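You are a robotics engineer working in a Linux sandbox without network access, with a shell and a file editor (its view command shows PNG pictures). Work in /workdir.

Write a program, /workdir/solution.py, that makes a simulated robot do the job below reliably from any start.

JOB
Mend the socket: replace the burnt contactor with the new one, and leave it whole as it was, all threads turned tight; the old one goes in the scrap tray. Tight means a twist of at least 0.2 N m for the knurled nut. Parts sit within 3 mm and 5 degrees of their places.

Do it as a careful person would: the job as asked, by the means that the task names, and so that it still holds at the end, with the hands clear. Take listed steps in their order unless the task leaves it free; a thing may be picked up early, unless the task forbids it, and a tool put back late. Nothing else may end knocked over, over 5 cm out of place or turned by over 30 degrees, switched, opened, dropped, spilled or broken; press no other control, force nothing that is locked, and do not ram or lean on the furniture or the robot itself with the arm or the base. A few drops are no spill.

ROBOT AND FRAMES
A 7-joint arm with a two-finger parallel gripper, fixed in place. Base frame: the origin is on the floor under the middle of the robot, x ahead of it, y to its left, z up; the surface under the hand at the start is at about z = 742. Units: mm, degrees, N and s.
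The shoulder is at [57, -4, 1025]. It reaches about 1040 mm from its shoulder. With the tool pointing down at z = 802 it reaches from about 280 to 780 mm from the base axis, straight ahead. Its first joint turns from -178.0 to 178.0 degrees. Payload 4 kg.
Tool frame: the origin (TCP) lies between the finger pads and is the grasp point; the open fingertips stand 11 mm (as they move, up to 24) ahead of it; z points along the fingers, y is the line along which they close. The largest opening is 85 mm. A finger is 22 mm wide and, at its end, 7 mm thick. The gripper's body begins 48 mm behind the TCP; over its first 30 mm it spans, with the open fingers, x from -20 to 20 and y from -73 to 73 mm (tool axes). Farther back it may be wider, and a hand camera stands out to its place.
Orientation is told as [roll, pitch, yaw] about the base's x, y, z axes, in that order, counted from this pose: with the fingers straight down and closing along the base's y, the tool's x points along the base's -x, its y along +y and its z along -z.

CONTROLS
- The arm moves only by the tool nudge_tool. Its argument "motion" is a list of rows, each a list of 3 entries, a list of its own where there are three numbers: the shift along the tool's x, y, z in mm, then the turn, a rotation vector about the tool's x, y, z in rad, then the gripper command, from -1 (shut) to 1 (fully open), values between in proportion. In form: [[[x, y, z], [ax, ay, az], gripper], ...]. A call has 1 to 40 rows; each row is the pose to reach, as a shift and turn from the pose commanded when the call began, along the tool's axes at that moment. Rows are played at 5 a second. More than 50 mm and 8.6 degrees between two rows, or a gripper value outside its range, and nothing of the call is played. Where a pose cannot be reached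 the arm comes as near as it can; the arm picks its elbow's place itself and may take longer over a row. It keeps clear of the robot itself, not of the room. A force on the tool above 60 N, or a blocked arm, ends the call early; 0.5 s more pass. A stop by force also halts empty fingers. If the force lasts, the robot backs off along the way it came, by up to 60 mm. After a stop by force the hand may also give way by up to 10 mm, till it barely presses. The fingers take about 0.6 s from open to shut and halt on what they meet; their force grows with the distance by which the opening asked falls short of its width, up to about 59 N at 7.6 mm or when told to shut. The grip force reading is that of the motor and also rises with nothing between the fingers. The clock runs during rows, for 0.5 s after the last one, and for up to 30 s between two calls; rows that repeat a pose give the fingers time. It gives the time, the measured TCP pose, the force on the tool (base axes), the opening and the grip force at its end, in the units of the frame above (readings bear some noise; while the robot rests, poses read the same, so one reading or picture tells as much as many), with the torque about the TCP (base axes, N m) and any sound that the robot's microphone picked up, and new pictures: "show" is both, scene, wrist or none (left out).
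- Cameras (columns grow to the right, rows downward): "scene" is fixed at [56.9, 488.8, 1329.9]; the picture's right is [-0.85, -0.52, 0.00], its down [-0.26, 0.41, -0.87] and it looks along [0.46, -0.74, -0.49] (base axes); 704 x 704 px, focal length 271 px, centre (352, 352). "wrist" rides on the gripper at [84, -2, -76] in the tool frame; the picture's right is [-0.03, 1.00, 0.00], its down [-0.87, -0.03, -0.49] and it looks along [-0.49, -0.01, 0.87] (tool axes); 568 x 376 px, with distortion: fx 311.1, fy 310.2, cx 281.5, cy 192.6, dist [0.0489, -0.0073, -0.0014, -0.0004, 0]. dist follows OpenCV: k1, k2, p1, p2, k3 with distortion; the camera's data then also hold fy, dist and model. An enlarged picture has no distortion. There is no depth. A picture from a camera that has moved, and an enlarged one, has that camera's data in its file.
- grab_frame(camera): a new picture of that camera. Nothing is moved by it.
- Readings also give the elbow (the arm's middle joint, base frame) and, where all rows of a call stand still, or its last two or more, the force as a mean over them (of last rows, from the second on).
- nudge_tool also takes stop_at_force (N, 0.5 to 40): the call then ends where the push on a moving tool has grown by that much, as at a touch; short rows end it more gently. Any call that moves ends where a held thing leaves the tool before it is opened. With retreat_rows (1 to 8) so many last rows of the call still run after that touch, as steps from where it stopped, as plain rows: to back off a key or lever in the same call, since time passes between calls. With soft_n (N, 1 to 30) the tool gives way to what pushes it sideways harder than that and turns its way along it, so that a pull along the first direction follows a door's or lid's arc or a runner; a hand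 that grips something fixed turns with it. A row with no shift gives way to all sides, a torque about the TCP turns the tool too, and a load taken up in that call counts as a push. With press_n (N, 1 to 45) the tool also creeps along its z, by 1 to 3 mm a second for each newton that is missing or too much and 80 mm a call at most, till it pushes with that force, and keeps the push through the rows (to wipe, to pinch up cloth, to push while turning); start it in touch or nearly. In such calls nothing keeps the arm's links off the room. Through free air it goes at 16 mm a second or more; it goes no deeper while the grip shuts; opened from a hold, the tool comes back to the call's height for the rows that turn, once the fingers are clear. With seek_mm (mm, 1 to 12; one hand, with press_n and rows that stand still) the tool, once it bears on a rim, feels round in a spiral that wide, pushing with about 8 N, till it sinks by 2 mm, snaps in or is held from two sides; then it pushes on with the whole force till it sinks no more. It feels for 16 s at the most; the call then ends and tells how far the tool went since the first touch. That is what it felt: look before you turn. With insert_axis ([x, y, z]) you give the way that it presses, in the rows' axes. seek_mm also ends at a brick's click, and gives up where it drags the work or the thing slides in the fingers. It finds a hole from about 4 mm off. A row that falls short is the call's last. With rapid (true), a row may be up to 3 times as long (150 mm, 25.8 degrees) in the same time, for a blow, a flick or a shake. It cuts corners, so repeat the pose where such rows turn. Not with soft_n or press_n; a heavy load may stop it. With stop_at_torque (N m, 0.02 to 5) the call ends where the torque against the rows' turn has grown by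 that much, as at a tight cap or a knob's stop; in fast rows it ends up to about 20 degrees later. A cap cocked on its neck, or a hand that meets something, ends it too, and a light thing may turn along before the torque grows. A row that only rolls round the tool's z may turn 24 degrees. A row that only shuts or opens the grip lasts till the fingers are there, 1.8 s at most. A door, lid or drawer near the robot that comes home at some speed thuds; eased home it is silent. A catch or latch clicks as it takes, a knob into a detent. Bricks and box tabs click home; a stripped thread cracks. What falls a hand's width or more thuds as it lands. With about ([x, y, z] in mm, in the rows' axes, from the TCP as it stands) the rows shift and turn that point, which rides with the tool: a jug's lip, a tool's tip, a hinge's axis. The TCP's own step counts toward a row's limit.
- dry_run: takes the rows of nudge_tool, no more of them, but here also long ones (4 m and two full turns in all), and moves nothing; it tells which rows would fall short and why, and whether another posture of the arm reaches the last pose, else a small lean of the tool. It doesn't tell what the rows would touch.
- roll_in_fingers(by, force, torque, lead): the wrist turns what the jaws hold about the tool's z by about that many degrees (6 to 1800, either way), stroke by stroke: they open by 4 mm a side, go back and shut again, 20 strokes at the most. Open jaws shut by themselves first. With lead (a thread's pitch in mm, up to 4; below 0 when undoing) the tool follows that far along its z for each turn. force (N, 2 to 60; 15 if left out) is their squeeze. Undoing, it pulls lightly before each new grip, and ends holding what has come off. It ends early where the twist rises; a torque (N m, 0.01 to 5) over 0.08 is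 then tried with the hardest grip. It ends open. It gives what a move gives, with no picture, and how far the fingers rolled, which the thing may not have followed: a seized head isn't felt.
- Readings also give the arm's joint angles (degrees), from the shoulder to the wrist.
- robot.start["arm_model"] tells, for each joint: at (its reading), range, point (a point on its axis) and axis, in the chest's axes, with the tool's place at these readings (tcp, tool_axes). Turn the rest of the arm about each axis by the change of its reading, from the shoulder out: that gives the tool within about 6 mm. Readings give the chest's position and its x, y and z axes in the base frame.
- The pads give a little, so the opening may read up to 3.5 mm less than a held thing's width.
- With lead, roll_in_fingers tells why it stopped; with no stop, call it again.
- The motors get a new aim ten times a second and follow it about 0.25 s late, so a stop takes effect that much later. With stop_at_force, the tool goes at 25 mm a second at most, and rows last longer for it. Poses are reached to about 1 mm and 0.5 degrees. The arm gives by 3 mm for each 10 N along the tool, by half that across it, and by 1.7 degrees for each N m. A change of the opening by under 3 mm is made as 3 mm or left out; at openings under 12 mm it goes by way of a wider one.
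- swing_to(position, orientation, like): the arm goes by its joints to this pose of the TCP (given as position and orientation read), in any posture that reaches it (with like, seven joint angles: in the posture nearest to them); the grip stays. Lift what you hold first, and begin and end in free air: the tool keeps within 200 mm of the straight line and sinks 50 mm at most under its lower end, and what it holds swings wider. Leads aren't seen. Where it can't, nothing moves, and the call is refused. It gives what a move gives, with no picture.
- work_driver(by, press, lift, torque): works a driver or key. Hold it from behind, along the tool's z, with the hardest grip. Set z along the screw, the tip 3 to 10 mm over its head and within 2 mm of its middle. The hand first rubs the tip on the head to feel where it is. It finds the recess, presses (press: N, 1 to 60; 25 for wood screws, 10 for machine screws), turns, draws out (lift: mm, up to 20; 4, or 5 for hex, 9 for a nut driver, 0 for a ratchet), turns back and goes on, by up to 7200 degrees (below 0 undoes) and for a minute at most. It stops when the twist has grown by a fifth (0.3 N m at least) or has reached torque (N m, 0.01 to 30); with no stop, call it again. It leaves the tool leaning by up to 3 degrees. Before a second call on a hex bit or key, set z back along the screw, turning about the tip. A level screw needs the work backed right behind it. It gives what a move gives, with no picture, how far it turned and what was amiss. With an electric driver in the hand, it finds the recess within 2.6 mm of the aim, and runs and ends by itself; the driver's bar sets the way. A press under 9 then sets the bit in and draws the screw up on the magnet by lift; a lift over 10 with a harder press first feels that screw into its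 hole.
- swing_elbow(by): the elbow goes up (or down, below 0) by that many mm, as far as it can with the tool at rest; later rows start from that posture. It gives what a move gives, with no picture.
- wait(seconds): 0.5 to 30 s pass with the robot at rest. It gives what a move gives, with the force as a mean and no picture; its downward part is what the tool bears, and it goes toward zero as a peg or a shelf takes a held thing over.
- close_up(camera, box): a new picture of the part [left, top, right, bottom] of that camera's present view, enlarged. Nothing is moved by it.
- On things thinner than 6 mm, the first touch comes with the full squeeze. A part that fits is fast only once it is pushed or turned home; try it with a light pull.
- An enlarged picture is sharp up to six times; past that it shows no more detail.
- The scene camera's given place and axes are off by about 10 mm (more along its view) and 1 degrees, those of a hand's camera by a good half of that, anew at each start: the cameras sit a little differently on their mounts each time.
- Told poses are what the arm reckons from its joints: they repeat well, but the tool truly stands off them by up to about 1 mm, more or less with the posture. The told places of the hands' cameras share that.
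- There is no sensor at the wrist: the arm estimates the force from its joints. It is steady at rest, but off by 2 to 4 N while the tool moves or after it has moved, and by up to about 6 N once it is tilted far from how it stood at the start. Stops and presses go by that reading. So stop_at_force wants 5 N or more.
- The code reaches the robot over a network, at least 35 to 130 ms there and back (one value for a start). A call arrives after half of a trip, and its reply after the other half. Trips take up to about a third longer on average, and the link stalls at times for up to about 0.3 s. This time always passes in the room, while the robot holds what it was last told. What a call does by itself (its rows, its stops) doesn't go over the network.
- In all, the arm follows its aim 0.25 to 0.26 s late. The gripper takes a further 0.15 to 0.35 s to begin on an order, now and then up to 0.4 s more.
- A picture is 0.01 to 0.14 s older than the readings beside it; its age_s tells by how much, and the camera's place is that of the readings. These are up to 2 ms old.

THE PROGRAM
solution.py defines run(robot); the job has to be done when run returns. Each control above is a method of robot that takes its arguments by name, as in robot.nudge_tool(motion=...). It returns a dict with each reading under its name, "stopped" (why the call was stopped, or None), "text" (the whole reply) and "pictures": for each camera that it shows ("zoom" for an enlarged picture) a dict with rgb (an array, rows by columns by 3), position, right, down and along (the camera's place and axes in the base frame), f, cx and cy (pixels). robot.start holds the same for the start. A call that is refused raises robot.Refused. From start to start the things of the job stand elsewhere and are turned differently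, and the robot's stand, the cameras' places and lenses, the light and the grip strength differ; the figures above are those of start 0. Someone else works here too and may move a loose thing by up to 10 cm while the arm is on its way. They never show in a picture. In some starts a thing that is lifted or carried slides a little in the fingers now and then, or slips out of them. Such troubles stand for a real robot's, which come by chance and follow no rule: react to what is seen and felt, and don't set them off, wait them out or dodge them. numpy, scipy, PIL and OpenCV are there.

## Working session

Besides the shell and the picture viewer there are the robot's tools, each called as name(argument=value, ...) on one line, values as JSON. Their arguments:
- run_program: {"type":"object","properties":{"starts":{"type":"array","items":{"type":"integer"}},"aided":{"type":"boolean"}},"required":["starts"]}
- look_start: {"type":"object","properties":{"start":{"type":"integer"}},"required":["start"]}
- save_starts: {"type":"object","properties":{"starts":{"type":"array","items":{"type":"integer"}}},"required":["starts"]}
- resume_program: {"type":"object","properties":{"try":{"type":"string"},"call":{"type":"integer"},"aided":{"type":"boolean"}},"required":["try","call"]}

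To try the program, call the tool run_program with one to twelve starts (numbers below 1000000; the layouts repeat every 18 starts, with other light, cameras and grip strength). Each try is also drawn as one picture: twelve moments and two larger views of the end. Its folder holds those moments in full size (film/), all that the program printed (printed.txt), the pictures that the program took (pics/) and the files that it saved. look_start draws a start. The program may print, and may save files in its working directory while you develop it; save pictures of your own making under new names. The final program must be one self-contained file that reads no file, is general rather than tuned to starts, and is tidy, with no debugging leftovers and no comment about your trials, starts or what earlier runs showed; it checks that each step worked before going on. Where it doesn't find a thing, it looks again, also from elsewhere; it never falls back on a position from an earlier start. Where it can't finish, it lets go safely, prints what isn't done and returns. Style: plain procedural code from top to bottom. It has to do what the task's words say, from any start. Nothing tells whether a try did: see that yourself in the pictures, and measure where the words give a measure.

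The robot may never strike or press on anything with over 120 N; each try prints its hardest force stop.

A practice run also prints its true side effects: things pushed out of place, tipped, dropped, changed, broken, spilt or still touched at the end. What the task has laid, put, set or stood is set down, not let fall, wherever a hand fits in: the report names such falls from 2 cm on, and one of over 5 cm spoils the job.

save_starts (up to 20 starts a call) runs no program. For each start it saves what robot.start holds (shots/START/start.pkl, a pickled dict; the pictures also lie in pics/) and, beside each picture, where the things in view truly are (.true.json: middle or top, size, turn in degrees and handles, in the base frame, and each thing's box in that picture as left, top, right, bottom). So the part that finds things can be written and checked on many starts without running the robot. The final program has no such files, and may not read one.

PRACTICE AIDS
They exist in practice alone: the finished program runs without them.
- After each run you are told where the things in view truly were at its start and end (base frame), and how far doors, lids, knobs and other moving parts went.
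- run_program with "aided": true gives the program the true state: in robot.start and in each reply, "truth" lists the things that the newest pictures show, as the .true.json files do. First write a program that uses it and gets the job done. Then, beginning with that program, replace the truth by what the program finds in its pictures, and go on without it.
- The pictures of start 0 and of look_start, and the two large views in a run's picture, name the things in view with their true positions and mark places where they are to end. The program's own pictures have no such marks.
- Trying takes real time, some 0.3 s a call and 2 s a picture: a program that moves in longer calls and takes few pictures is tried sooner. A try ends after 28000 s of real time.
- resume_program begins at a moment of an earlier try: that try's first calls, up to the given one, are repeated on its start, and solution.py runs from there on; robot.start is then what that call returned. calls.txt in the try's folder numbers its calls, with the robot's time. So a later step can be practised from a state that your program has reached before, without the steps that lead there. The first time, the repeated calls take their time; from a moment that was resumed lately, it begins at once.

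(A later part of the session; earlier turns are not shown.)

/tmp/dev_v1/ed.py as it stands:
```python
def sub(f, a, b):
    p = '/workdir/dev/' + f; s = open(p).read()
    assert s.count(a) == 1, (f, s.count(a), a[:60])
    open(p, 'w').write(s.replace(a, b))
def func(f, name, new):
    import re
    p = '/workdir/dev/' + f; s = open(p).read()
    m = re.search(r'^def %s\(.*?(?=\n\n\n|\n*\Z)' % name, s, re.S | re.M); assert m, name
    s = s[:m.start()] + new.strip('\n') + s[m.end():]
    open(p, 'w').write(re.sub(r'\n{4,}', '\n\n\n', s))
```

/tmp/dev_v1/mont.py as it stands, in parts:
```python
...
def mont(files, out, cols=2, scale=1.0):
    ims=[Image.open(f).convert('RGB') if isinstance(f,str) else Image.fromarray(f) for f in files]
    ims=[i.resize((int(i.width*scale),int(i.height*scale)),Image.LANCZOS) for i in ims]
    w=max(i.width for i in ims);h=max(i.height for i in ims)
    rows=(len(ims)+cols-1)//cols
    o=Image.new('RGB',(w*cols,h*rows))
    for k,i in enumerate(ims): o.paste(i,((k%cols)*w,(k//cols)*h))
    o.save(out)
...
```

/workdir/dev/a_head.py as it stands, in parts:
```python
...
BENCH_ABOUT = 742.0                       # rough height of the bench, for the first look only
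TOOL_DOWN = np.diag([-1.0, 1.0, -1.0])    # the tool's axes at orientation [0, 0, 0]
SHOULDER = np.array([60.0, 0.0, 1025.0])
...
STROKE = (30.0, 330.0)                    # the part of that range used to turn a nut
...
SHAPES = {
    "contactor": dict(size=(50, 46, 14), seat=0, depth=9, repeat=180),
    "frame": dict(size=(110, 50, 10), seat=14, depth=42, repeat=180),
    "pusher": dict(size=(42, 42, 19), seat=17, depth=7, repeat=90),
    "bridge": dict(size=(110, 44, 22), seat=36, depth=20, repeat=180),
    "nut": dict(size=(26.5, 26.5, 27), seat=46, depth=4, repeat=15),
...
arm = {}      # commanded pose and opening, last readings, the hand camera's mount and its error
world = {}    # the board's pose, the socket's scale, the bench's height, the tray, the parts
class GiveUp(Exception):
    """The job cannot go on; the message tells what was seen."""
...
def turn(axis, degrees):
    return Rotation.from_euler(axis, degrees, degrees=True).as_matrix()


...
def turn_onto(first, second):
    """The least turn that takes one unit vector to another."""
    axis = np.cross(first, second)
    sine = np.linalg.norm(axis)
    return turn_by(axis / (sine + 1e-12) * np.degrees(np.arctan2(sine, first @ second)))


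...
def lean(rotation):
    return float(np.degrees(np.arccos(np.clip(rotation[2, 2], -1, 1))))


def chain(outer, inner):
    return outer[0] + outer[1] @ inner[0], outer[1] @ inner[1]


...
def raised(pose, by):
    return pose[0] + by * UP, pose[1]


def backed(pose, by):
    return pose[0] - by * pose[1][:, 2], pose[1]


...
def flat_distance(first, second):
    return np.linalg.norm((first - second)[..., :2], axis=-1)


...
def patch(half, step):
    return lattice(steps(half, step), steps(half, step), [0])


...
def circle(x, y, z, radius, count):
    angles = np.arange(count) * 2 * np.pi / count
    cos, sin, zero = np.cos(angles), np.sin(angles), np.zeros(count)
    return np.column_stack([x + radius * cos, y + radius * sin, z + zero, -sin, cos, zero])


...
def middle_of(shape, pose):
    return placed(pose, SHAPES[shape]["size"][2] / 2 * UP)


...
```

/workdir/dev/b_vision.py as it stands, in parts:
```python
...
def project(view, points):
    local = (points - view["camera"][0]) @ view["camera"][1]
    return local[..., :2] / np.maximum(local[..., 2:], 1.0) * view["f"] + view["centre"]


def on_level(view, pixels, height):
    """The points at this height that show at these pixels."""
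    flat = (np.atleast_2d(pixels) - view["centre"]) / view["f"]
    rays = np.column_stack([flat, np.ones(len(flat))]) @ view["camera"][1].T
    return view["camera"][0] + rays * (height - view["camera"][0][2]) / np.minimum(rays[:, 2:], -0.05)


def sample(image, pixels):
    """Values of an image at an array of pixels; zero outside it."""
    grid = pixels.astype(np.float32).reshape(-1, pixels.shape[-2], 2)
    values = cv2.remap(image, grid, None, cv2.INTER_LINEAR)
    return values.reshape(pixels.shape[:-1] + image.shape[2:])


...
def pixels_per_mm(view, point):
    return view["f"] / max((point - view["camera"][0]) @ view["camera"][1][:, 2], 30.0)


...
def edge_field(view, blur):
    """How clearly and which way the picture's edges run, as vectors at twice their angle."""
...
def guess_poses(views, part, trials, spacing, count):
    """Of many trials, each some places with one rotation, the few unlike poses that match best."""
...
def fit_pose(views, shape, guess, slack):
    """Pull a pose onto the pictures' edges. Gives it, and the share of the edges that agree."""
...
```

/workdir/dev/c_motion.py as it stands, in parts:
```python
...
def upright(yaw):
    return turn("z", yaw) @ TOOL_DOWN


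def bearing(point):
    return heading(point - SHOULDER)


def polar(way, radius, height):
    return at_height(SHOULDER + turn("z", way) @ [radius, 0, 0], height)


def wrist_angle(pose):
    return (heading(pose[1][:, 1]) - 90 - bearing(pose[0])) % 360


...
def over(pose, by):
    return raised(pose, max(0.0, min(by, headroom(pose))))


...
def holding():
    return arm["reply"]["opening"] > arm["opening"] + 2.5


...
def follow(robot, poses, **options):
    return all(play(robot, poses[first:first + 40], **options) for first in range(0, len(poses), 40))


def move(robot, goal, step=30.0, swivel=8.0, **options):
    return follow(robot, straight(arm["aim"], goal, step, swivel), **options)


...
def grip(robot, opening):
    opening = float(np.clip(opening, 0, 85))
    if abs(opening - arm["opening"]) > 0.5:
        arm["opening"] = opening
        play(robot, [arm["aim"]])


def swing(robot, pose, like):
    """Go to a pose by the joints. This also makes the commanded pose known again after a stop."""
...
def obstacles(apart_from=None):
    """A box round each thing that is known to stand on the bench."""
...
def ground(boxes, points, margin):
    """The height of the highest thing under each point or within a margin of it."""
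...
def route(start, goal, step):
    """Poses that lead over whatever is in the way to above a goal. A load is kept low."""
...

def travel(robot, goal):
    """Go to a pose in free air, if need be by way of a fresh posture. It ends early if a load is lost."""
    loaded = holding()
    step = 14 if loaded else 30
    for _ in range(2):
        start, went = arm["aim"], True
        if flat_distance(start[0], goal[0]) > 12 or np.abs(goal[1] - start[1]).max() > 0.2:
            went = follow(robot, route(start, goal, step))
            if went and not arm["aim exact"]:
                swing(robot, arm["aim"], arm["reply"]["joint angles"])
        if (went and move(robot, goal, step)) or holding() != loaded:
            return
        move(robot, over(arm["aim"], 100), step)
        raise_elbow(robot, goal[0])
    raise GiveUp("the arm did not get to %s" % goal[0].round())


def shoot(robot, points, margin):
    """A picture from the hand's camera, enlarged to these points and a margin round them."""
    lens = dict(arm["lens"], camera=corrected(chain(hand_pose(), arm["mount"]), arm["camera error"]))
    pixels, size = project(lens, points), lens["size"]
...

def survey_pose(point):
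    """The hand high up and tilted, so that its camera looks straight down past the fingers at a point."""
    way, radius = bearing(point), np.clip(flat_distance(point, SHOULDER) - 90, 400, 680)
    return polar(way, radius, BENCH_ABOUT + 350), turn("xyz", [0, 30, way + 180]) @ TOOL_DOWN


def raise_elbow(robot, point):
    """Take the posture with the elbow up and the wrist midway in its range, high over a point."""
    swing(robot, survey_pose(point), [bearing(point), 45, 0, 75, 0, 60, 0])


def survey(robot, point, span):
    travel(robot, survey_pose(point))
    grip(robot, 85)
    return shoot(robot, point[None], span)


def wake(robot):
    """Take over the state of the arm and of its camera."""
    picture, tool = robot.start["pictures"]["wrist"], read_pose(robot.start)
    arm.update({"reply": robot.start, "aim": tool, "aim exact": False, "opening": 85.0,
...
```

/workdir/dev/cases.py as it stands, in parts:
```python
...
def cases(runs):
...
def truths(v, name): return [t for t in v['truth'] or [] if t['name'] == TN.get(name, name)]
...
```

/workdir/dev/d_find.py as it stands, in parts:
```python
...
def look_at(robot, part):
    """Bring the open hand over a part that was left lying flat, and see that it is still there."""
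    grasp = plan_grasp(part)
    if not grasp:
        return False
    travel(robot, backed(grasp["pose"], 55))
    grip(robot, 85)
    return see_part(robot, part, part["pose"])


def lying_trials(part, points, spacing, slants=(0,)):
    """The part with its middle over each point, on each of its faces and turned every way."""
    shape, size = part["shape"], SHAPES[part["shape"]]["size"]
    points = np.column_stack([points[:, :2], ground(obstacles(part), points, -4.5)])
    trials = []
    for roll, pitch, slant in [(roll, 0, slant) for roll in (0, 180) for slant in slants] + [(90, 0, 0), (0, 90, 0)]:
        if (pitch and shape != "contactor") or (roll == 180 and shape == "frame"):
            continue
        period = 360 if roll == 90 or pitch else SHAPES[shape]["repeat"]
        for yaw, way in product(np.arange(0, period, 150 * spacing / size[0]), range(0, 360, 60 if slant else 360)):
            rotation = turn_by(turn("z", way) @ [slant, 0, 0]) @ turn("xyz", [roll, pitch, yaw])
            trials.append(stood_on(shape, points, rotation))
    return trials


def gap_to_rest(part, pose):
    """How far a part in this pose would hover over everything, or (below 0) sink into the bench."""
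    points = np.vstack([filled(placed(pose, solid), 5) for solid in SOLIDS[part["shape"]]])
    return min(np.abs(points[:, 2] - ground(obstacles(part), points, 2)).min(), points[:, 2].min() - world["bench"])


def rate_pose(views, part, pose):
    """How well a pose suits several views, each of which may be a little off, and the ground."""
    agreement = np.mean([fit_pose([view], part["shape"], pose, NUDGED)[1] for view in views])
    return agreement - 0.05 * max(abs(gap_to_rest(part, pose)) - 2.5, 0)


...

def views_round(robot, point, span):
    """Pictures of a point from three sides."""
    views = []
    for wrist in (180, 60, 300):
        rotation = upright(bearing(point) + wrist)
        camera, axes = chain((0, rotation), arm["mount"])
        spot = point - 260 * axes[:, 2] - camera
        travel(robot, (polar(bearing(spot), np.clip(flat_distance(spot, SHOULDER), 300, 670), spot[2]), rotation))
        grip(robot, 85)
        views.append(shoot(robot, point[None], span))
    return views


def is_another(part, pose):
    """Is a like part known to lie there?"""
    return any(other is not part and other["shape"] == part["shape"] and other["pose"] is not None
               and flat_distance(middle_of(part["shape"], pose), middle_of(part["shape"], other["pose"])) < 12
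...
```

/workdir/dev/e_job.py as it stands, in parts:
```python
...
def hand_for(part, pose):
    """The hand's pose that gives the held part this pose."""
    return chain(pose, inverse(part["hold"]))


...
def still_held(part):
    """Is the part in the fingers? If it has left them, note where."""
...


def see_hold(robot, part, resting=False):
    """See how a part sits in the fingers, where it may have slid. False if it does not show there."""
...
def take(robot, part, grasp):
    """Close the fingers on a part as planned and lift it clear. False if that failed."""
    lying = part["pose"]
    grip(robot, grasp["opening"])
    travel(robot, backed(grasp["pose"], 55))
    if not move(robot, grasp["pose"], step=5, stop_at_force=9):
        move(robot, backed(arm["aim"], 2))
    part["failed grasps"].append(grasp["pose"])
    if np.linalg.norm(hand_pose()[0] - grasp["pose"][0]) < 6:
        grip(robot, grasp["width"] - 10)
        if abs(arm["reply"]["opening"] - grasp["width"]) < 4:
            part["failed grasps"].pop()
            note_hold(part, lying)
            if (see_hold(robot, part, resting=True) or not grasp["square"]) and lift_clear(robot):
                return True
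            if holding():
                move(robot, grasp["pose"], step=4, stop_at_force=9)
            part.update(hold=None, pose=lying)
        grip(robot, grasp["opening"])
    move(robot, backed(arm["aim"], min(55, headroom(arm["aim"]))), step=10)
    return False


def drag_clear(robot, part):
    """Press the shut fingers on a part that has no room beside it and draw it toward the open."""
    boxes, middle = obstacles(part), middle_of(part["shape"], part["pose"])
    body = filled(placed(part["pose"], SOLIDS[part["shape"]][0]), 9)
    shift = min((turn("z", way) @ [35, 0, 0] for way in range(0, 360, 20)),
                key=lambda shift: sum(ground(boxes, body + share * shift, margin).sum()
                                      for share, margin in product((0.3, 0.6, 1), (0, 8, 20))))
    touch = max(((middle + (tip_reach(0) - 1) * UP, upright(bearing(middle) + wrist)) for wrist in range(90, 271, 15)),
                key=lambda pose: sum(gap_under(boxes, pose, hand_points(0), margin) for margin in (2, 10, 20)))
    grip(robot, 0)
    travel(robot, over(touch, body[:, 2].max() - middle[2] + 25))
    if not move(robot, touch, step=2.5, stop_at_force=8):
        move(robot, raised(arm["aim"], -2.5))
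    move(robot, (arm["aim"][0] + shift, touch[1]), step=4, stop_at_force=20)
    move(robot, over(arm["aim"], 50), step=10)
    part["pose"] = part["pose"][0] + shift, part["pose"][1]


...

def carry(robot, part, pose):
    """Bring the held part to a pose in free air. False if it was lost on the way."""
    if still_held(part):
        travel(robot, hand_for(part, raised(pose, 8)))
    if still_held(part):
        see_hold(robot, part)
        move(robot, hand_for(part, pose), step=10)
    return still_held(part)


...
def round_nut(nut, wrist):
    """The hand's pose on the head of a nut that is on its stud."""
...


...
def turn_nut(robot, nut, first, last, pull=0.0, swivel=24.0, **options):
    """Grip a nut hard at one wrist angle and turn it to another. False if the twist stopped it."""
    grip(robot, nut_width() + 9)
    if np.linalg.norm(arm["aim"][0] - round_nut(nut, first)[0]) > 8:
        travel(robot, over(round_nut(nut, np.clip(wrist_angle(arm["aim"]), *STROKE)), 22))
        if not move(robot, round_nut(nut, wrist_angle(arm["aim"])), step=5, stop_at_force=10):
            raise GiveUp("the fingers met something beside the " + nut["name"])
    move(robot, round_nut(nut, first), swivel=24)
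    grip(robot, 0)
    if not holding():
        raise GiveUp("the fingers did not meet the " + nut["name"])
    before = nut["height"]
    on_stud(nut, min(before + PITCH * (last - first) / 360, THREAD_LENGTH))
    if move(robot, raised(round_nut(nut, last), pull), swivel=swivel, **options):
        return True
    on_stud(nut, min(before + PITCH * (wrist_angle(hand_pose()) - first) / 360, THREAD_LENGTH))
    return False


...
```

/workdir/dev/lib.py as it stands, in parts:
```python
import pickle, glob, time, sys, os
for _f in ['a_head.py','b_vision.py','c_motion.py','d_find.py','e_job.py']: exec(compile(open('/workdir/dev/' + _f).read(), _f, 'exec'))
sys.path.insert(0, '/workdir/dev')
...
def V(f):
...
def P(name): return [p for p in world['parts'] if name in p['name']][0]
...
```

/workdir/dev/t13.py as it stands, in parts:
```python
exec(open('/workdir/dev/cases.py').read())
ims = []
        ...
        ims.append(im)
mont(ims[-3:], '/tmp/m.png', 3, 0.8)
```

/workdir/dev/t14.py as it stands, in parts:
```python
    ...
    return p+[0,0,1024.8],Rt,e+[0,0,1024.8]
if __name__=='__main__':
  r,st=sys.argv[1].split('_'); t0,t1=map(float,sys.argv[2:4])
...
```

```bash
cd /workdir/dev && cp -r /workdir/dev /workdir/old/dev_v3 && python3 - <<'E'
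from ed import *
func('c_motion.py', 'travel', '''
def travel(robot, goal):
    """Go to a pose in free air, if need be by way of a fresh posture. False if that fails or a load is lost."""
    loaded = holding()
    step = 14 if loaded else 30
    for _ in range(2):
        start, went = arm["aim"], True
        if flat_distance(start[0], goal[0]) > 12 or np.abs(goal[1] - start[1]).max() > 0.2:
            went = follow(robot, route(start, goal, step))
            if went and not arm["aim exact"]:
                swing(robot, arm["aim"], arm["reply"]["joint angles"])
        if went and move(robot, goal, step):
            return True
        if holding() != loaded:
            return False
        move(robot, over(arm["aim"], 100), step)
        move(robot, survey_pose(goal[0]), step)
        raise_elbow(robot, goal[0])
    return False
''')
func('c_motion.py', 'survey_pose', '''
def survey_pose(point):
    """The hand high up, its camera looking past the fingers at a point, the elbow ahead of the shoulder."""
    way, distance = bearing(point), flat_distance(point, SHOULDER)
    radius, tilt = np.interp(distance, [350, 635, 770], [415, 545, 680]), np.interp(distance, [350, 635], [5, 30])
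    return polar(way, radius, BENCH_ABOUT + 350), turn("xyz", [0, tilt, way + 180]) @ TOOL_DOWN
''')
func('c_motion.py', 'survey', '''
def survey(robot, point, span):
    """A picture of a point and its surroundings from high up."""
    travel(robot, survey_pose(point))
    if abs(arm["reply"]["joint angles"][2]) > 90 or arm["reply"]["joint angles"][1] < 0:
        raise_elbow(robot, point)
    grip(robot, 85)
    return shoot(robot, point[None], span)
''')
func('d_find.py', 'views_round', '''
def views_round(robot, point, span):
    """Pictures of a point from three sides."""
    views = []
    for wrist in (180, 60, 300):
        rotation = upright(bearing(point) + wrist)
        camera, axes = chain((0, rotation), arm["mount"])
        spot = point - 260 * axes[:, 2] - camera
        spot = polar(bearing(spot), np.clip(flat_distance(spot, SHOULDER), 320, 670), spot[2])
        sight = point - spot - camera
        swivel = turn_onto(axes[:, 2], sight / np.linalg.norm(sight))
        travel(robot, (spot + camera - swivel @ camera, swivel @ rotation))
        grip(robot, 85)
        views.append(shoot(robot, point[None], span))
    return views
''')
sub('d_find.py', '''    if not grasp:
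        return False
    travel(robot, backed(grasp["pose"], 55))
    grip(robot, 85)''', '''    if not (grasp and travel(robot, backed(grasp["pose"], 55))):
        return False
    grip(robot, 85)''')
sub('d_find.py', '''    return agreement - 0.05 * max(abs(gap_to_rest(part, pose)) - 2.5, 0)''',
 '''    return agreement - 0.05 * max(abs(min(gap_to_rest(part, pose), 6.5)) - 2.5, 0)''')
sub('d_find.py', '''    trials = []
    for roll, pitch, slant in [(roll, 0, slant) for roll in (0, 180) for slant in slants] + [(90, 0, 0), (0, 90, 0)]:
        if (pitch and shape != "contactor") or (roll == 180 and shape == "frame"):
            continue
        period = 360 if roll == 90 or pitch else SHAPES[shape]["repeat"]
''', '''    lies = [(roll, 0, slant) for roll in ((0,) if shape == "frame" else (0, 180)) for slant in slants]
    lies += [(90, 0, 0)] + {"contactor": [(0, 90, 0)], "nut": [(67, 0, 0)]}.get(shape, [])
    trials = []
    for roll, pitch, slant in lies:
        period = 360 if roll % 180 or pitch else SHAPES[shape]["repeat"]
''')
sub('e_job.py', '''    grip(robot, grasp["opening"])
    travel(robot, backed(grasp["pose"], 55))
    if not move(robot, grasp["pose"], step=5, stop_at_force=9):
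        move(robot, backed(arm["aim"], 2))
    part["failed grasps"].append(grasp["pose"])
''', '''    part["failed grasps"].append(grasp["pose"])
    grip(robot, grasp["opening"])
    if not travel(robot, backed(grasp["pose"], 55)):
        return False
    if not move(robot, grasp["pose"], step=5, stop_at_force=9):
        move(robot, backed(arm["aim"], 2))
''')
sub('e_job.py', '''    travel(robot, over(touch, body[:, 2].max() - middle[2] + 25))
''', '''    if not travel(robot, over(touch, body[:, 2].max() - middle[2] + 25)):
        return
''')
func('e_job.py', 'carry', '''
def carry(robot, part, pose):
    """Bring the held part to a pose in free air. False if it did not get there or was lost on the way."""
    arrived = still_held(part) and travel(robot, hand_for(part, raised(pose, 8)))
    if arrived and still_held(part):
        see_hold(robot, part)
        move(robot, hand_for(part, pose), step=10)
    return still_held(part) and arrived
''')
sub('e_job.py', '''        travel(robot, over(round_nut(nut, np.clip(wrist_angle(arm["aim"]), *STROKE)), 22))
        if not move(robot, round_nut(nut, wrist_angle(arm["aim"])), step=5, stop_at_force=10):
            raise GiveUp("the fingers met something beside the " + nut["name"])''',
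'''        on_head = round_nut(nut, np.clip(wrist_angle(arm["aim"]), *STROKE))
        if not (travel(robot, over(on_head, 22)) and move(robot, on_head, step=5, stop_at_force=10)):
            raise GiveUp("the fingers did not get round the " + nut["name"])''')
E
grep -n "travel(" *.py | grep -v "^t\|^base\|^v0\|_resume"; cat cases.py; cd ..; time python3 dev/t11.py survey,round 23
```

```text
c_motion.py:194:def travel(robot, goal):
c_motion.py:240:    travel(robot, survey_pose(point))
d_find.py:76:            travel(robot, (polar(way, radius - nearer, BENCH_ABOUT + height), upright(way + angle)))
d_find.py:209:    if not (grasp and travel(robot, backed(grasp["pose"], 55))):
d_find.py:273:        travel(robot, (spot + camera - swivel @ camera, swivel @ rotation))
e_job.py:117:    if not travel(robot, backed(grasp["pose"], 55)):
e_job.py:146:    if not travel(robot, over(touch, body[:, 2].max() - middle[2] + 25)):
e_job.py:177:    arrived = still_held(part) and travel(robot, hand_for(part, raised(pose, 8)))
e_job.py:351:        travel(robot, over(round_nut(nut, wrist), 30))
e_job.py:369:        if not (travel(robot, over(on_head, 22)) and move(robot, on_head, step=5, stop_at_force=10)):
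exec(open('/workdir/dev/lib.py').read().split("if __name__")[0])
import re, warnings; warnings.filterwarnings('ignore')
TN = {'left nut': 'knurled nut', 'right nut': 'knurled nut', 'new contactor': 'contactor'}
def cases(runs):
    for d in [d for r in runs for d in sorted(glob.glob('/workdir/runs/%03d_start*' % r))]:
        tag = '%d_%s' % (int(d.split('/')[-1][:3]), d.split('start')[1]); pics = []; name = None
        for l in open(d + '/log.txt'):
            m = re.search(r'> (?:locate|undo_nut|refit|scrap) +(\w+ \w+)', l)
            if m: name = m[1]
            m = re.search(r'PIC k(\d+)', l)
            if m: pics.append('%s:%d' % (tag, int(m[1])))
            if '< sightings' in l: yield 'survey', name, pics[-1:]
            if '< any_pose' in l: yield 'round', name, pics[-3:]
            if '< see_part' in l: yield 'part', name, pics[-1:]
            if '< see_hold' in l: yield 'hold', name, pics[-1:]
def truths(v, name): return [t for t in v['truth'] or [] if t['name'] == TN.get(name, name)]
def aim_point(views):
    A = sum(np.eye(3) - np.outer(d, d) for d in [ray(v) for v in views]); b = sum((np.eye(3) - np.outer(ray(v), ray(v))) @ v['camera'][0] for v in views)
    return np.linalg.solve(A, b)
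def ray(v):
    d = on_level(v, [284, 188], world['bench'])[0] - v['camera'][0]; return d / np.linalg.norm(d)
150 ok of 190
23_38:100 finned bridge q 0.92 d 13.7 lean 158/22
23_39:53 pusher block q 0.93 d 2.0 lean 1/0
23_40:36 guide frame n=3 rank=[] true=[0]
23_40:37 guide frame q 0.39 d 73.5 lean 86/0
23_40:85 left nut q 0.36 d 4.9 lean 104/90
23_40:95 left nut n=3 rank=[] true=[67]
23_40:112 left nut n=3 rank=[] true=[]
23_40:122 left nut n=3 rank=[2] true=[67]
23_40:123 left nut q 0.67 d 3.0 lean 68/67
23_40:127 left nut n=3 rank=[] true=[96]
23_40:137 left nut n=3 rank=[] true=[]
23_40:144 left nut n=3 rank=[] true=[96]
23_40:148 left nut q 0.44 d 1.7 lean 96/96
23_40:152 left nut q 0.27 d 7.5 lean 88/96
23_40:162 left nut n=3 rank=[] true=[]
23_40:172 left nut n=3 rank=[] true=[]
23_40:179 left nut n=3 rank=[] true=[]
23_40:180 left nut n=3 rank=[] true=[]
23_40:187 left nut n=1 rank=[] true=[]
23_40:188 left nut n=3 rank=[] true=[]
23_40:195 left nut n=3 rank=[] true=[]
23_40:199 left nut n=3 rank=[] true=[]
23_40:203 left nut n=3 rank=[] true=[]
23_40:207 left nut n=1 rank=[] true=[]
23_40:208 left nut n=3 rank=[] true=[]
23_41:10 new contactor n=2 rank=[] true=[]
23_42:66 left nut q 0.62 d 1.8 lean 81/90
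23_43:8 new contactor n=2 rank=[1] true=[0]
23_43:44 guide frame n=3 rank=[2] true=[18]
23_43:45 guide frame q 0.34 d 56.4 lean 86/18
23_43:48 guide frame q 0.39 d 46.8 lean 84/18
23_43:80 finned bridge n=3 rank=[] true=[]
23_43:96 finned bridge q 0.90 d 2.2 lean 0/0
23_44:64 pusher block n=1 rank=[] true=[]
23_44:65 pusher block FALSE 0.92
23_45:19 right nut n=3 rank=[] true=[]
23_45:29 right nut n=3 rank=[] true=[]
23_45:30 right nut n=3 rank=[] true=[]
23_45:34 right nut n=3 rank=[] true=[67]
23_45:38 right nut q 0.78 d 0.8 lean 67/67
real	6m18.243s
user	12m18.941s
sys	0m7.973s
```

```bash
cd /workdir && dev/S 19 | cut -c1-200; dev/S 22 | cut -c1-200; cat > dev/t15.py <<'E'
exec(open('/workdir/dev/cases.py').read())
ims=[]
for a in sys.argv[1:]:
    tag,k,name=a.split(':'); v=V(tag+':'+k); part=P(name); shape=part['shape']
    place = on_level(v, [284, 188], world['bench'])[0]
    guesses = guess_poses([v], part, lying_trials(part, place + patch(150, 3), 3), 3, 24)
    fits = [fit_pose([v], shape, g, [5, 5, 3, 3, 3, 5]) for g in guesses]
    ts=truths(v,name+' nut'); print(a, [(t['centre'],t['tilt']) for t in ts], 'zoom %.2f'%pixels_per_mm(v,place))
    print('  ', ' '.join(('*' if any(flat_distance(middle_of(shape,p),np.array(t['centre']))<15 for t in ts) else '')+'%.0f/%.2f'%(lean(p[1]),q) for p,q in fits))
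    im=v['rgb'].copy()
    for p,q in fits:
        if q>0.4:
            x,y=project(v,middle_of(shape,p)).astype(int); cv2.circle(im,(int(x),int(y)),14,(255,0,0),1)
    ims.append(im)
mont(ims,'/tmp/m.png',3,1)
E
python3 dev/t15.py 23_40:95:left 23_40:122:left 23_40:127:left 23_40:144:left 23_45:34:right 23_40:84:left
```

```text
17 : S3 0°q.79 642:!see_part none S3 180°q.86 90°q.87 OK
18 : S3 0°q.80 OK
19 : S3 0°q.82 OK
20 : S2 0°q.83 OK
21 : S1 0°q1 OK
22 : S3 8°q.99 8°q1 OK
23 : S2 0°q.83 | 476:SLIP-guide S3 0°q.94 579:ins-guide-x7 658:ins-finned-x3 730:ins-right-x2 : the left nut sticks 6.2 mm over its seat. Not done: run the left nut
24 : S3 0°q.86 OK
25 : S1 0°q.99 486:!take 490:!see_part 100°q.22 S2 0°q.97 OK
26 : S1 0°q1 549:ins-guide-x2 OK
27 : S2 0°q.79 | 499:SLIP-guide S3 0°q.87 600:ins-guide-x6 672:!take 676:!see_part none S1 2°q.83 771:ins-left-x6 OK
28 : S3 0°q.99 OK
23 : S2 0°q.87 584:feel-finned OK
27 : S2 0°q.77 530:feel-guide 562:feel-pusher 610:feel-finned OK
29 : S2 0°q.97 | 431:SLIP-guide S2 0°q.98 530:feel-guide 610:feel-finned OK
30 : S2 0°q.77 549:!take 553:!see_part 107°q.35 S3 0°q.97 OK
31 : S1 6°q.91 5°q.95 506:feel-guide 570:feel-finned OK
32 : S3 6°q.97 6°q.97 | 572:SLIP-finned S3 0°q.94 OK
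33 : S3 0°q.99 | 478:SLIP-guide 483:!take OK
34 : S2 0°q.96 | 194:SLIP-left 196:!set_down | 196:SLIP-left S2 178°q.84 90°q.82 | 735:SLIP-left S3 94°q.37 79°q.25 67°q.79 OK
35 : S3 0°q.83 543:feel-guide 606:feel-finned OK
36 : S3 0°q.80 579:feel-pusher 620:feel-finned OK
23_40:95:left [([499.0, -559.0, 762.0], 67), ([227.0, -376.0, 758.0], 0)] zoom 1.26
   86/0.52 92/0.66 179/0.40 67/0.48 75/0.59 1/0.39 67/0.52 88/0.49 92/0.73 90/0.23 66/0.44 85/0.45 1/0.43 66/0.52 69/0.35 66/0.39 66/0.49 93/0.41 66/0.61 2/0.42 86/0.43 92/0.63 92/0.54 66/0.31
23_40:122:left [([499.0, -559.0, 762.0], 67), ([227.0, -376.0, 758.0], 0)] zoom 1.27
   68/0.43 68/0.25 68/0.44 68/0.48 68/0.47 93/0.63 67/0.24 66/0.34 94/0.66 68/0.44 92/0.49 66/0.25 2/0.36 71/0.40 68/0.24 67/0.27 67/0.22 68/0.48 92/0.25 *88/0.54 66/0.37 67/0.19 68/0.21 67/0.00
23_40:127:left [([554.0, -610.0, 764.0], 96), ([227.0, -376.0, 758.0], 0)] zoom 1.26
   72/0.57 89/0.33 89/0.26 90/0.42 90/0.23 92/0.63 89/0.37 90/0.54 90/0.44 89/0.35 72/0.60 89/0.32 90/0.45 *67/0.51 90/0.39 89/0.35 66/0.15 66/0.18 1/0.43 90/0.40 66/0.14 90/0.46 89/0.23 90/0.53
23_40:144:left [([554.0, -610.0, 764.0], 96), ([227.0, -376.0, 758.0], 0)] zoom 1.26
   68/0.43 68/0.27 67/0.19 68/0.47 68/0.48 65/0.22 66/0.34 66/0.23 92/0.49 93/0.68 68/0.48 68/0.48 94/0.66 68/0.19 66/0.20 67/0.22 92/0.48 66/0.31 179/0.27 91/0.33 *68/0.46 67/0.30 178/0.35 68/0.19
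23_45:34:right [([495.0, 195.0, 757.0], 0), ([404.0, 70.0, 755.0], 67)] zoom 1.28
   *2/0.44 *179/0.40 70/0.50 61/0.18 92/0.49 70/0.53 69/0.40 69/0.41 63/0.19 70/0.53 69/0.38 69/0.35 69/0.40 91/0.45 1/0.26 90/0.37 *68/0.37 *65/0.28 *68/0.24 90/0.42 *90/0.31 *89/0.39 *69/0.35 *71/0.40
23_40:84:left [([362.0, -340.0, 757.0], 90), ([227.0, -376.0, 758.0], 0)] zoom 4.70
   *76/0.60 *95/0.37 *71/0.34 *68/0.27 *90/0.92 *93/0.51 *89/0.23 69/0.24 *84/0.36 *94/0.33 *87/0.56 *64/0.36 *92/0.41 *90/0.44 *69/0.37 *95/0.52 *66/0.46 *74/0.40 *88/0.36 *67/0.37 *94/0.53 68/0.35 *67/0.36 *63/0.43
```

View /tmp/m.png

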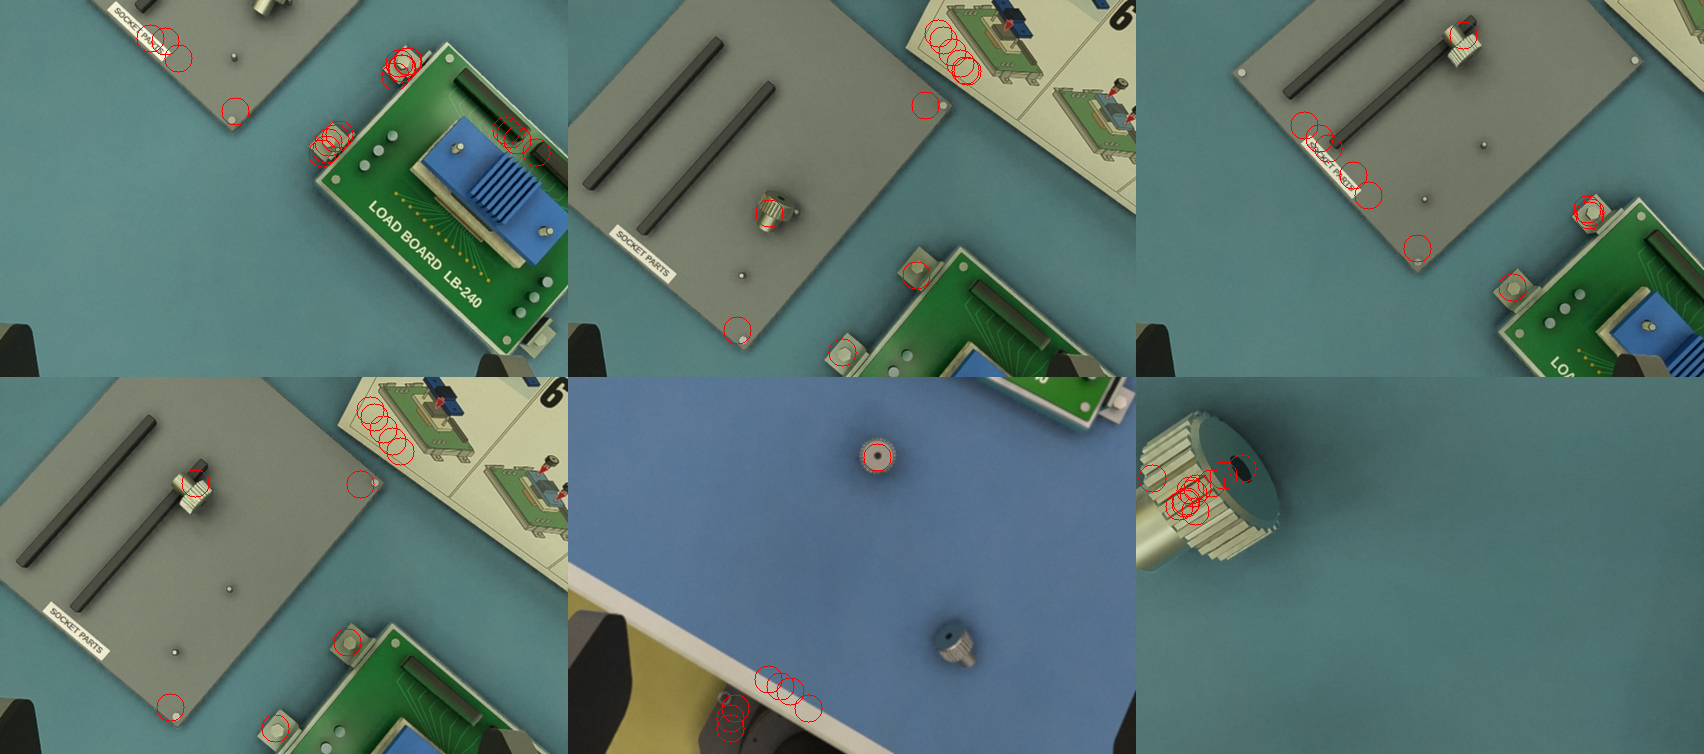

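```bash
cd /workdir && cat > dev/t16.py <<'E'
exec(open('/workdir/dev/cases.py').read())
def knots(view, part, place, k=1.0, s1=7, s2=18, blur=0.8):
    points = place + patch(150, 1).reshape(301, 301, 3)
    points[..., 2] = ground(obstacles(part), points, -4.5) + 13
    field = sample(edge_field(view, blur), project(view, points))
    strength = np.linalg.norm(field, axis=2)
    near, wide = (cv2.GaussianBlur(strength, (0, 0), s) for s in (s1, s2))
    merit = near - np.linalg.norm(cv2.GaussianBlur(field, (0, 0), s1), axis=2) - k * wide
    peaks = merit == cv2.dilate(merit, np.ones((41, 41), np.uint8))
    o = np.argsort(-merit[peaks])
    return points[peaks][o][:10], merit[peaks][o][:10]
if __name__=='__main__':
  ims=[]
  cs=[c for c in cases([int(r) for r in sys.argv[1:]]) if c[0]=='survey' and 'nut' in c[1]]
  for kind,name,pics in cs:
    v=V(pics[0]); part=P(name); place = on_level(v, [284, 188], world['bench'])[0]
    ts=[t for t in truths(v,name) if np.abs(np.array(t['centre']) - place)[:2].max() < 150 and sample(v['clear'],project(v,np.array([t['centre']])))[0]>0.5]
    if not ts: continue
    out=[]
    for kw in (dict(k=1.0),dict(k=0.5),dict(k=1.0,s2=25),dict(k=1.0,s1=9,s2=25,blur=1.2)):
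        pts,m=knots(v,part,place,**kw)
        out.append(' '.join('%s%.0f'%('*' if any(flat_distance(p,np.array(t['centre']))<15 for t in ts) else '',100*q) for p,q in zip(pts[:5],m)))
    print(pics[0],[int(t['tilt']) for t in ts],' | '.join(out))
E
python3 dev/t16.py 12 13 14 15 16 17 18 19 20 21 22 23
```

```text
12_14:18 [0] 23 19 *17 12 10 | 41 41 31 30 *29 | 31 26 *25 11 10 | *30 23 20 7 1
15_13:16 [180, 0] 21 *20 19 16 12 | 43 43 42 *35 33 | *29 27 24 21 17 | *34 18 17 15 15
15_13:26 [180] *26 22 18 18 11 | 46 *42 39 30 29 | *37 29 27 23 12 | *39 22 19 19 4
15_2:16 [0] 23 22 14 11 9 | 45 44 42 30 29 | 30 28 21 17 13 | 20 19 17 15 3
15_2:26 [0] 26 22 18 13 9 | 47 44 44 39 30 | 33 30 27 20 14 | 23 21 20 17 5
15_2:36 [180] *27 15 13 0 0 | *41 26 24 1 1 | *37 19 18 1 0 | *39 15 14 0 0
15_2:41 [90] 21 *21 21 19 11 | 45 42 *36 31 30 | *32 29 28 25 12 | *33 23 20 19 1
15_2:46 [90] 21 21 *20 15 12 | 41 *34 32 31 27 | *29 28 28 22 15 | *29 25 21 19 0
15_6:19 [0] 22 *21 18 15 5 | 40 39 *33 32 27 | *29 29 25 23 7 | *32 25 17 16 1
15_6:94 [90] *24 22 21 21 19 | 44 42 41 *40 40 | *31 29 28 28 27 | *30 27 21 19 19
15_6:104 [90, 0] *24 21 18 *16 16 | 43 42 *40 40 36 | *31 27 26 23 *23 | *29 *26 17 17 16
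15_6:117 [67] *25 15 13 1 1 | *38 28 26 13 7 | *34 20 16 4 1 | *34 18 13 1 1
15_6:123 [0, 0] *22 *22 1 1 1 | *34 *34 2 2 2 | *30 *30 1 1 1 | *33 *31 1 1 0
16_11:19 [0] 22 *19 16 16 14 | 41 40 *32 28 28 | 31 *28 23 22 16 | *33 22 15 15 10
16_12:18 [90] 23 23 *22 *20 19 | 46 40 37 *37 31 | *30 30 28 27 11 | *29 *27 24 19 17
16_15:21 [0, 180] *30 *23 21 20 20 | *45 45 45 42 39 | *40 *31 29 27 27 | *41 *35 26 20 19
16_15:120 [0] *21 20 17 16 9 | 41 *33 29 29 26 | *29 28 23 22 14 | *33 20 19 18 6
16_16:70 [0] 21 20 20 19 16 | 41 41 40 38 33 | 28 27 25 24 22 | 21 21 19 19 14
16_16:80 [0] 21 21 19 14 14 | 43 42 41 41 33 | 29 27 27 21 19 | 22 20 19 11 11
16_16:90 [0, 180] *28 20 20 17 12 | *43 42 40 40 37 | *39 28 27 23 18 | *41 18 18 17 11
16_16:103 [0, 90] 22 20 19 18 17 | 42 40 39 37 36 | 27 27 26 25 23 | 20 18 18 17 11
16_2:16 [90, 0] 23 19 18 *16 11 | 44 44 43 *32 31 | 30 *25 25 24 17 | *25 20 19 16 16
16_2:21 [90] *24 21 20 8 7 | 41 *39 34 32 29 | *34 28 27 14 9 | *33 25 17 3 1
16_2:26 [90] *22 19 18 13 1 | 39 *37 36 32 24 | *32 26 24 13 4 | *33 22 15 5 0
16_3:21 [0, 0] 24 *24 *21 20 15 | 40 40 36 *36 *34 | *32 29 28 *28 21 | *35 *28 23 18 13
16_9:20 [0, 180] *26 23 19 *19 19 | 44 43 41 38 *37 | *34 31 *27 26 25 | *34 *28 21 20 17
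16_9:113 [0, 67] *20 *18 18 9 3 | *33 *31 23 17 1 | *29 *27 14 8 1 | *33 *28 14 5 1
16_9:129 [67] *24 16 12 2 1 | *38 26 17 16 2 | *34 16 6 1 1 | *32 15 3 1 1
16_9:134 [90] *23 14 11 9 1 | *36 24 24 14 2 | *32 14 12 3 1 | *32 12 1 1 0
16_9:139 [90] *22 11 6 2 1 | *36 25 22 18 2 | *31 15 9 7 1 | *33 14 5 1 0
16_9:147 [0] 23 21 20 11 6 | 44 41 40 40 29 | 31 28 26 17 8 | 21 18 14 14 5
16_9:157 [0] 25 21 19 12 6 | 46 42 40 39 31 | 32 28 26 18 10 | 22 18 15 14 7
16_9:164 [0] 22 21 20 16 14 | 43 43 42 41 34 | 30 29 25 22 18 | 22 21 16 13 12
19_17:64 [180] *33 18 17 4 2 | *47 38 31 26 21 | *43 24 24 11 6 | *41 22 18 1 1
19_27:72 [0, 0] 23 22 *21 13 *12 | 41 37 *34 32 *29 | 32 *29 28 18 *17 | *33 24 24 *19 8
22_34:17 [180] *29 18 16 13 13 | *44 39 38 34 30 | *40 25 20 15 15 | *41 15 12 12 8
22_34:71 [67, 0] *28 *21 20 19 18 | *42 42 39 38 *33 | *36 *29 26 25 24 | *33 *33 20 16 13
23_37:101 [180] 26 *26 24 23 19 | 47 46 45 43 *41 | 33 *33 32 28 24 | *34 24 23 20 20
23_37:112 [67, 0] *22 20 20 20 *16 | 45 42 38 *36 *33 | *30 27 26 26 *23 | *33 22 19 *18 16
23_37:125 [0, 0] *21 *20 20 18 12 | 40 34 *33 *32 31 | *29 28 *27 24 20 | *31 *30 22 21 15
23_38:17 [180, 0] *27 21 18 15 7 | 43 *42 40 38 31 | *37 28 24 21 12 | *38 20 18 12 12
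23_38:26 [90] 29 *21 20 10 6 | 45 42 *36 32 28 | 37 *29 27 11 11 | *29 25 18 2 1
23_40:105 [67] 26 20 19 16 16 | 40 39 36 35 35 | 32 27 24 24 *22 | 27 24 *20 20 18
23_40:112 [0] 25 24 *21 16 12 | 45 45 39 38 35 | 33 32 *29 22 16 | *32 23 22 15 11
23_40:122 [67] *26 21 19 15 12 | 42 *40 31 31 30 | *34 29 25 23 17 | *34 22 19 16 15
23_40:127 [96] *27 21 20 19 15 | *44 40 40 34 32 | *36 28 27 25 23 | *33 24 21 17 16
23_40:144 [96] *27 21 18 15 14 | *45 41 31 31 30 | *36 28 24 23 16 | *32 21 19 15 15
23_40:151 [96] *22 18 15 10 1 | *44 34 27 23 14 | *31 23 21 12 5 | *31 24 18 9 0
23_40:158 [96] *25 18 17 9 4 | *44 28 24 17 17 | *34 22 21 10 7 | *33 18 17 8 5
23_40:172 [0] 25 24 *21 16 12 | 45 44 43 39 35 | 33 32 *29 22 18 | *33 23 22 16 11
23_40:187 [0] *23 0 0 0 0 | *35 4 1 0 0 | *32 0 0 0 0 | *35 0 0 0 0
23_40:188 [0] 23 20 *20 19 18 | 42 *36 33 31 29 | *31 30 24 24 24 | *32 22 20 19 19
23_40:199 [0] *20 9 0 0 0 | *34 18 0 0 0 | *28 12 0 0 0 | *30 8 0 -0 -0
23_41:18 [0, 0] *23 21 21 18 9 | 41 41 40 *34 31 | *30 28 27 24 14 | *32 24 19 14 12
23_41:23 [0] 23 *22 16 4 3 | 44 *34 27 25 24 | 31 *31 21 11 9 | *34 21 18 0 0
23_42:60 [180, 0] *30 *21 17 16 15 | *44 41 37 *33 21 | *40 *29 24 22 18 | *43 *33 15 13 12
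23_43:19 [0, 180] *24 21 *19 18 18 | 43 *39 *32 31 31 | *35 *28 27 23 20 | *37 *31 17 16 14
23_43:24 [0, 90] *21 21 *19 19 6 | 42 *35 *32 31 26 | *31 *28 27 25 5 | *33 *32 21 18 0
23_45:19 [0] 24 *24 23 18 16 | 44 43 *37 35 34 | *33 32 30 24 22 | *35 24 21 20 18
23_45:29 [0] 25 24 *21 19 7 | 46 46 40 36 *33 | 33 32 *30 26 12 | *34 22 22 14 13
23_45:34 [0, 67] *22 *20 18 12 0 | *34 32 *32 28 1 | *31 *29 21 16 0 | *33 *31 17 13 0
```

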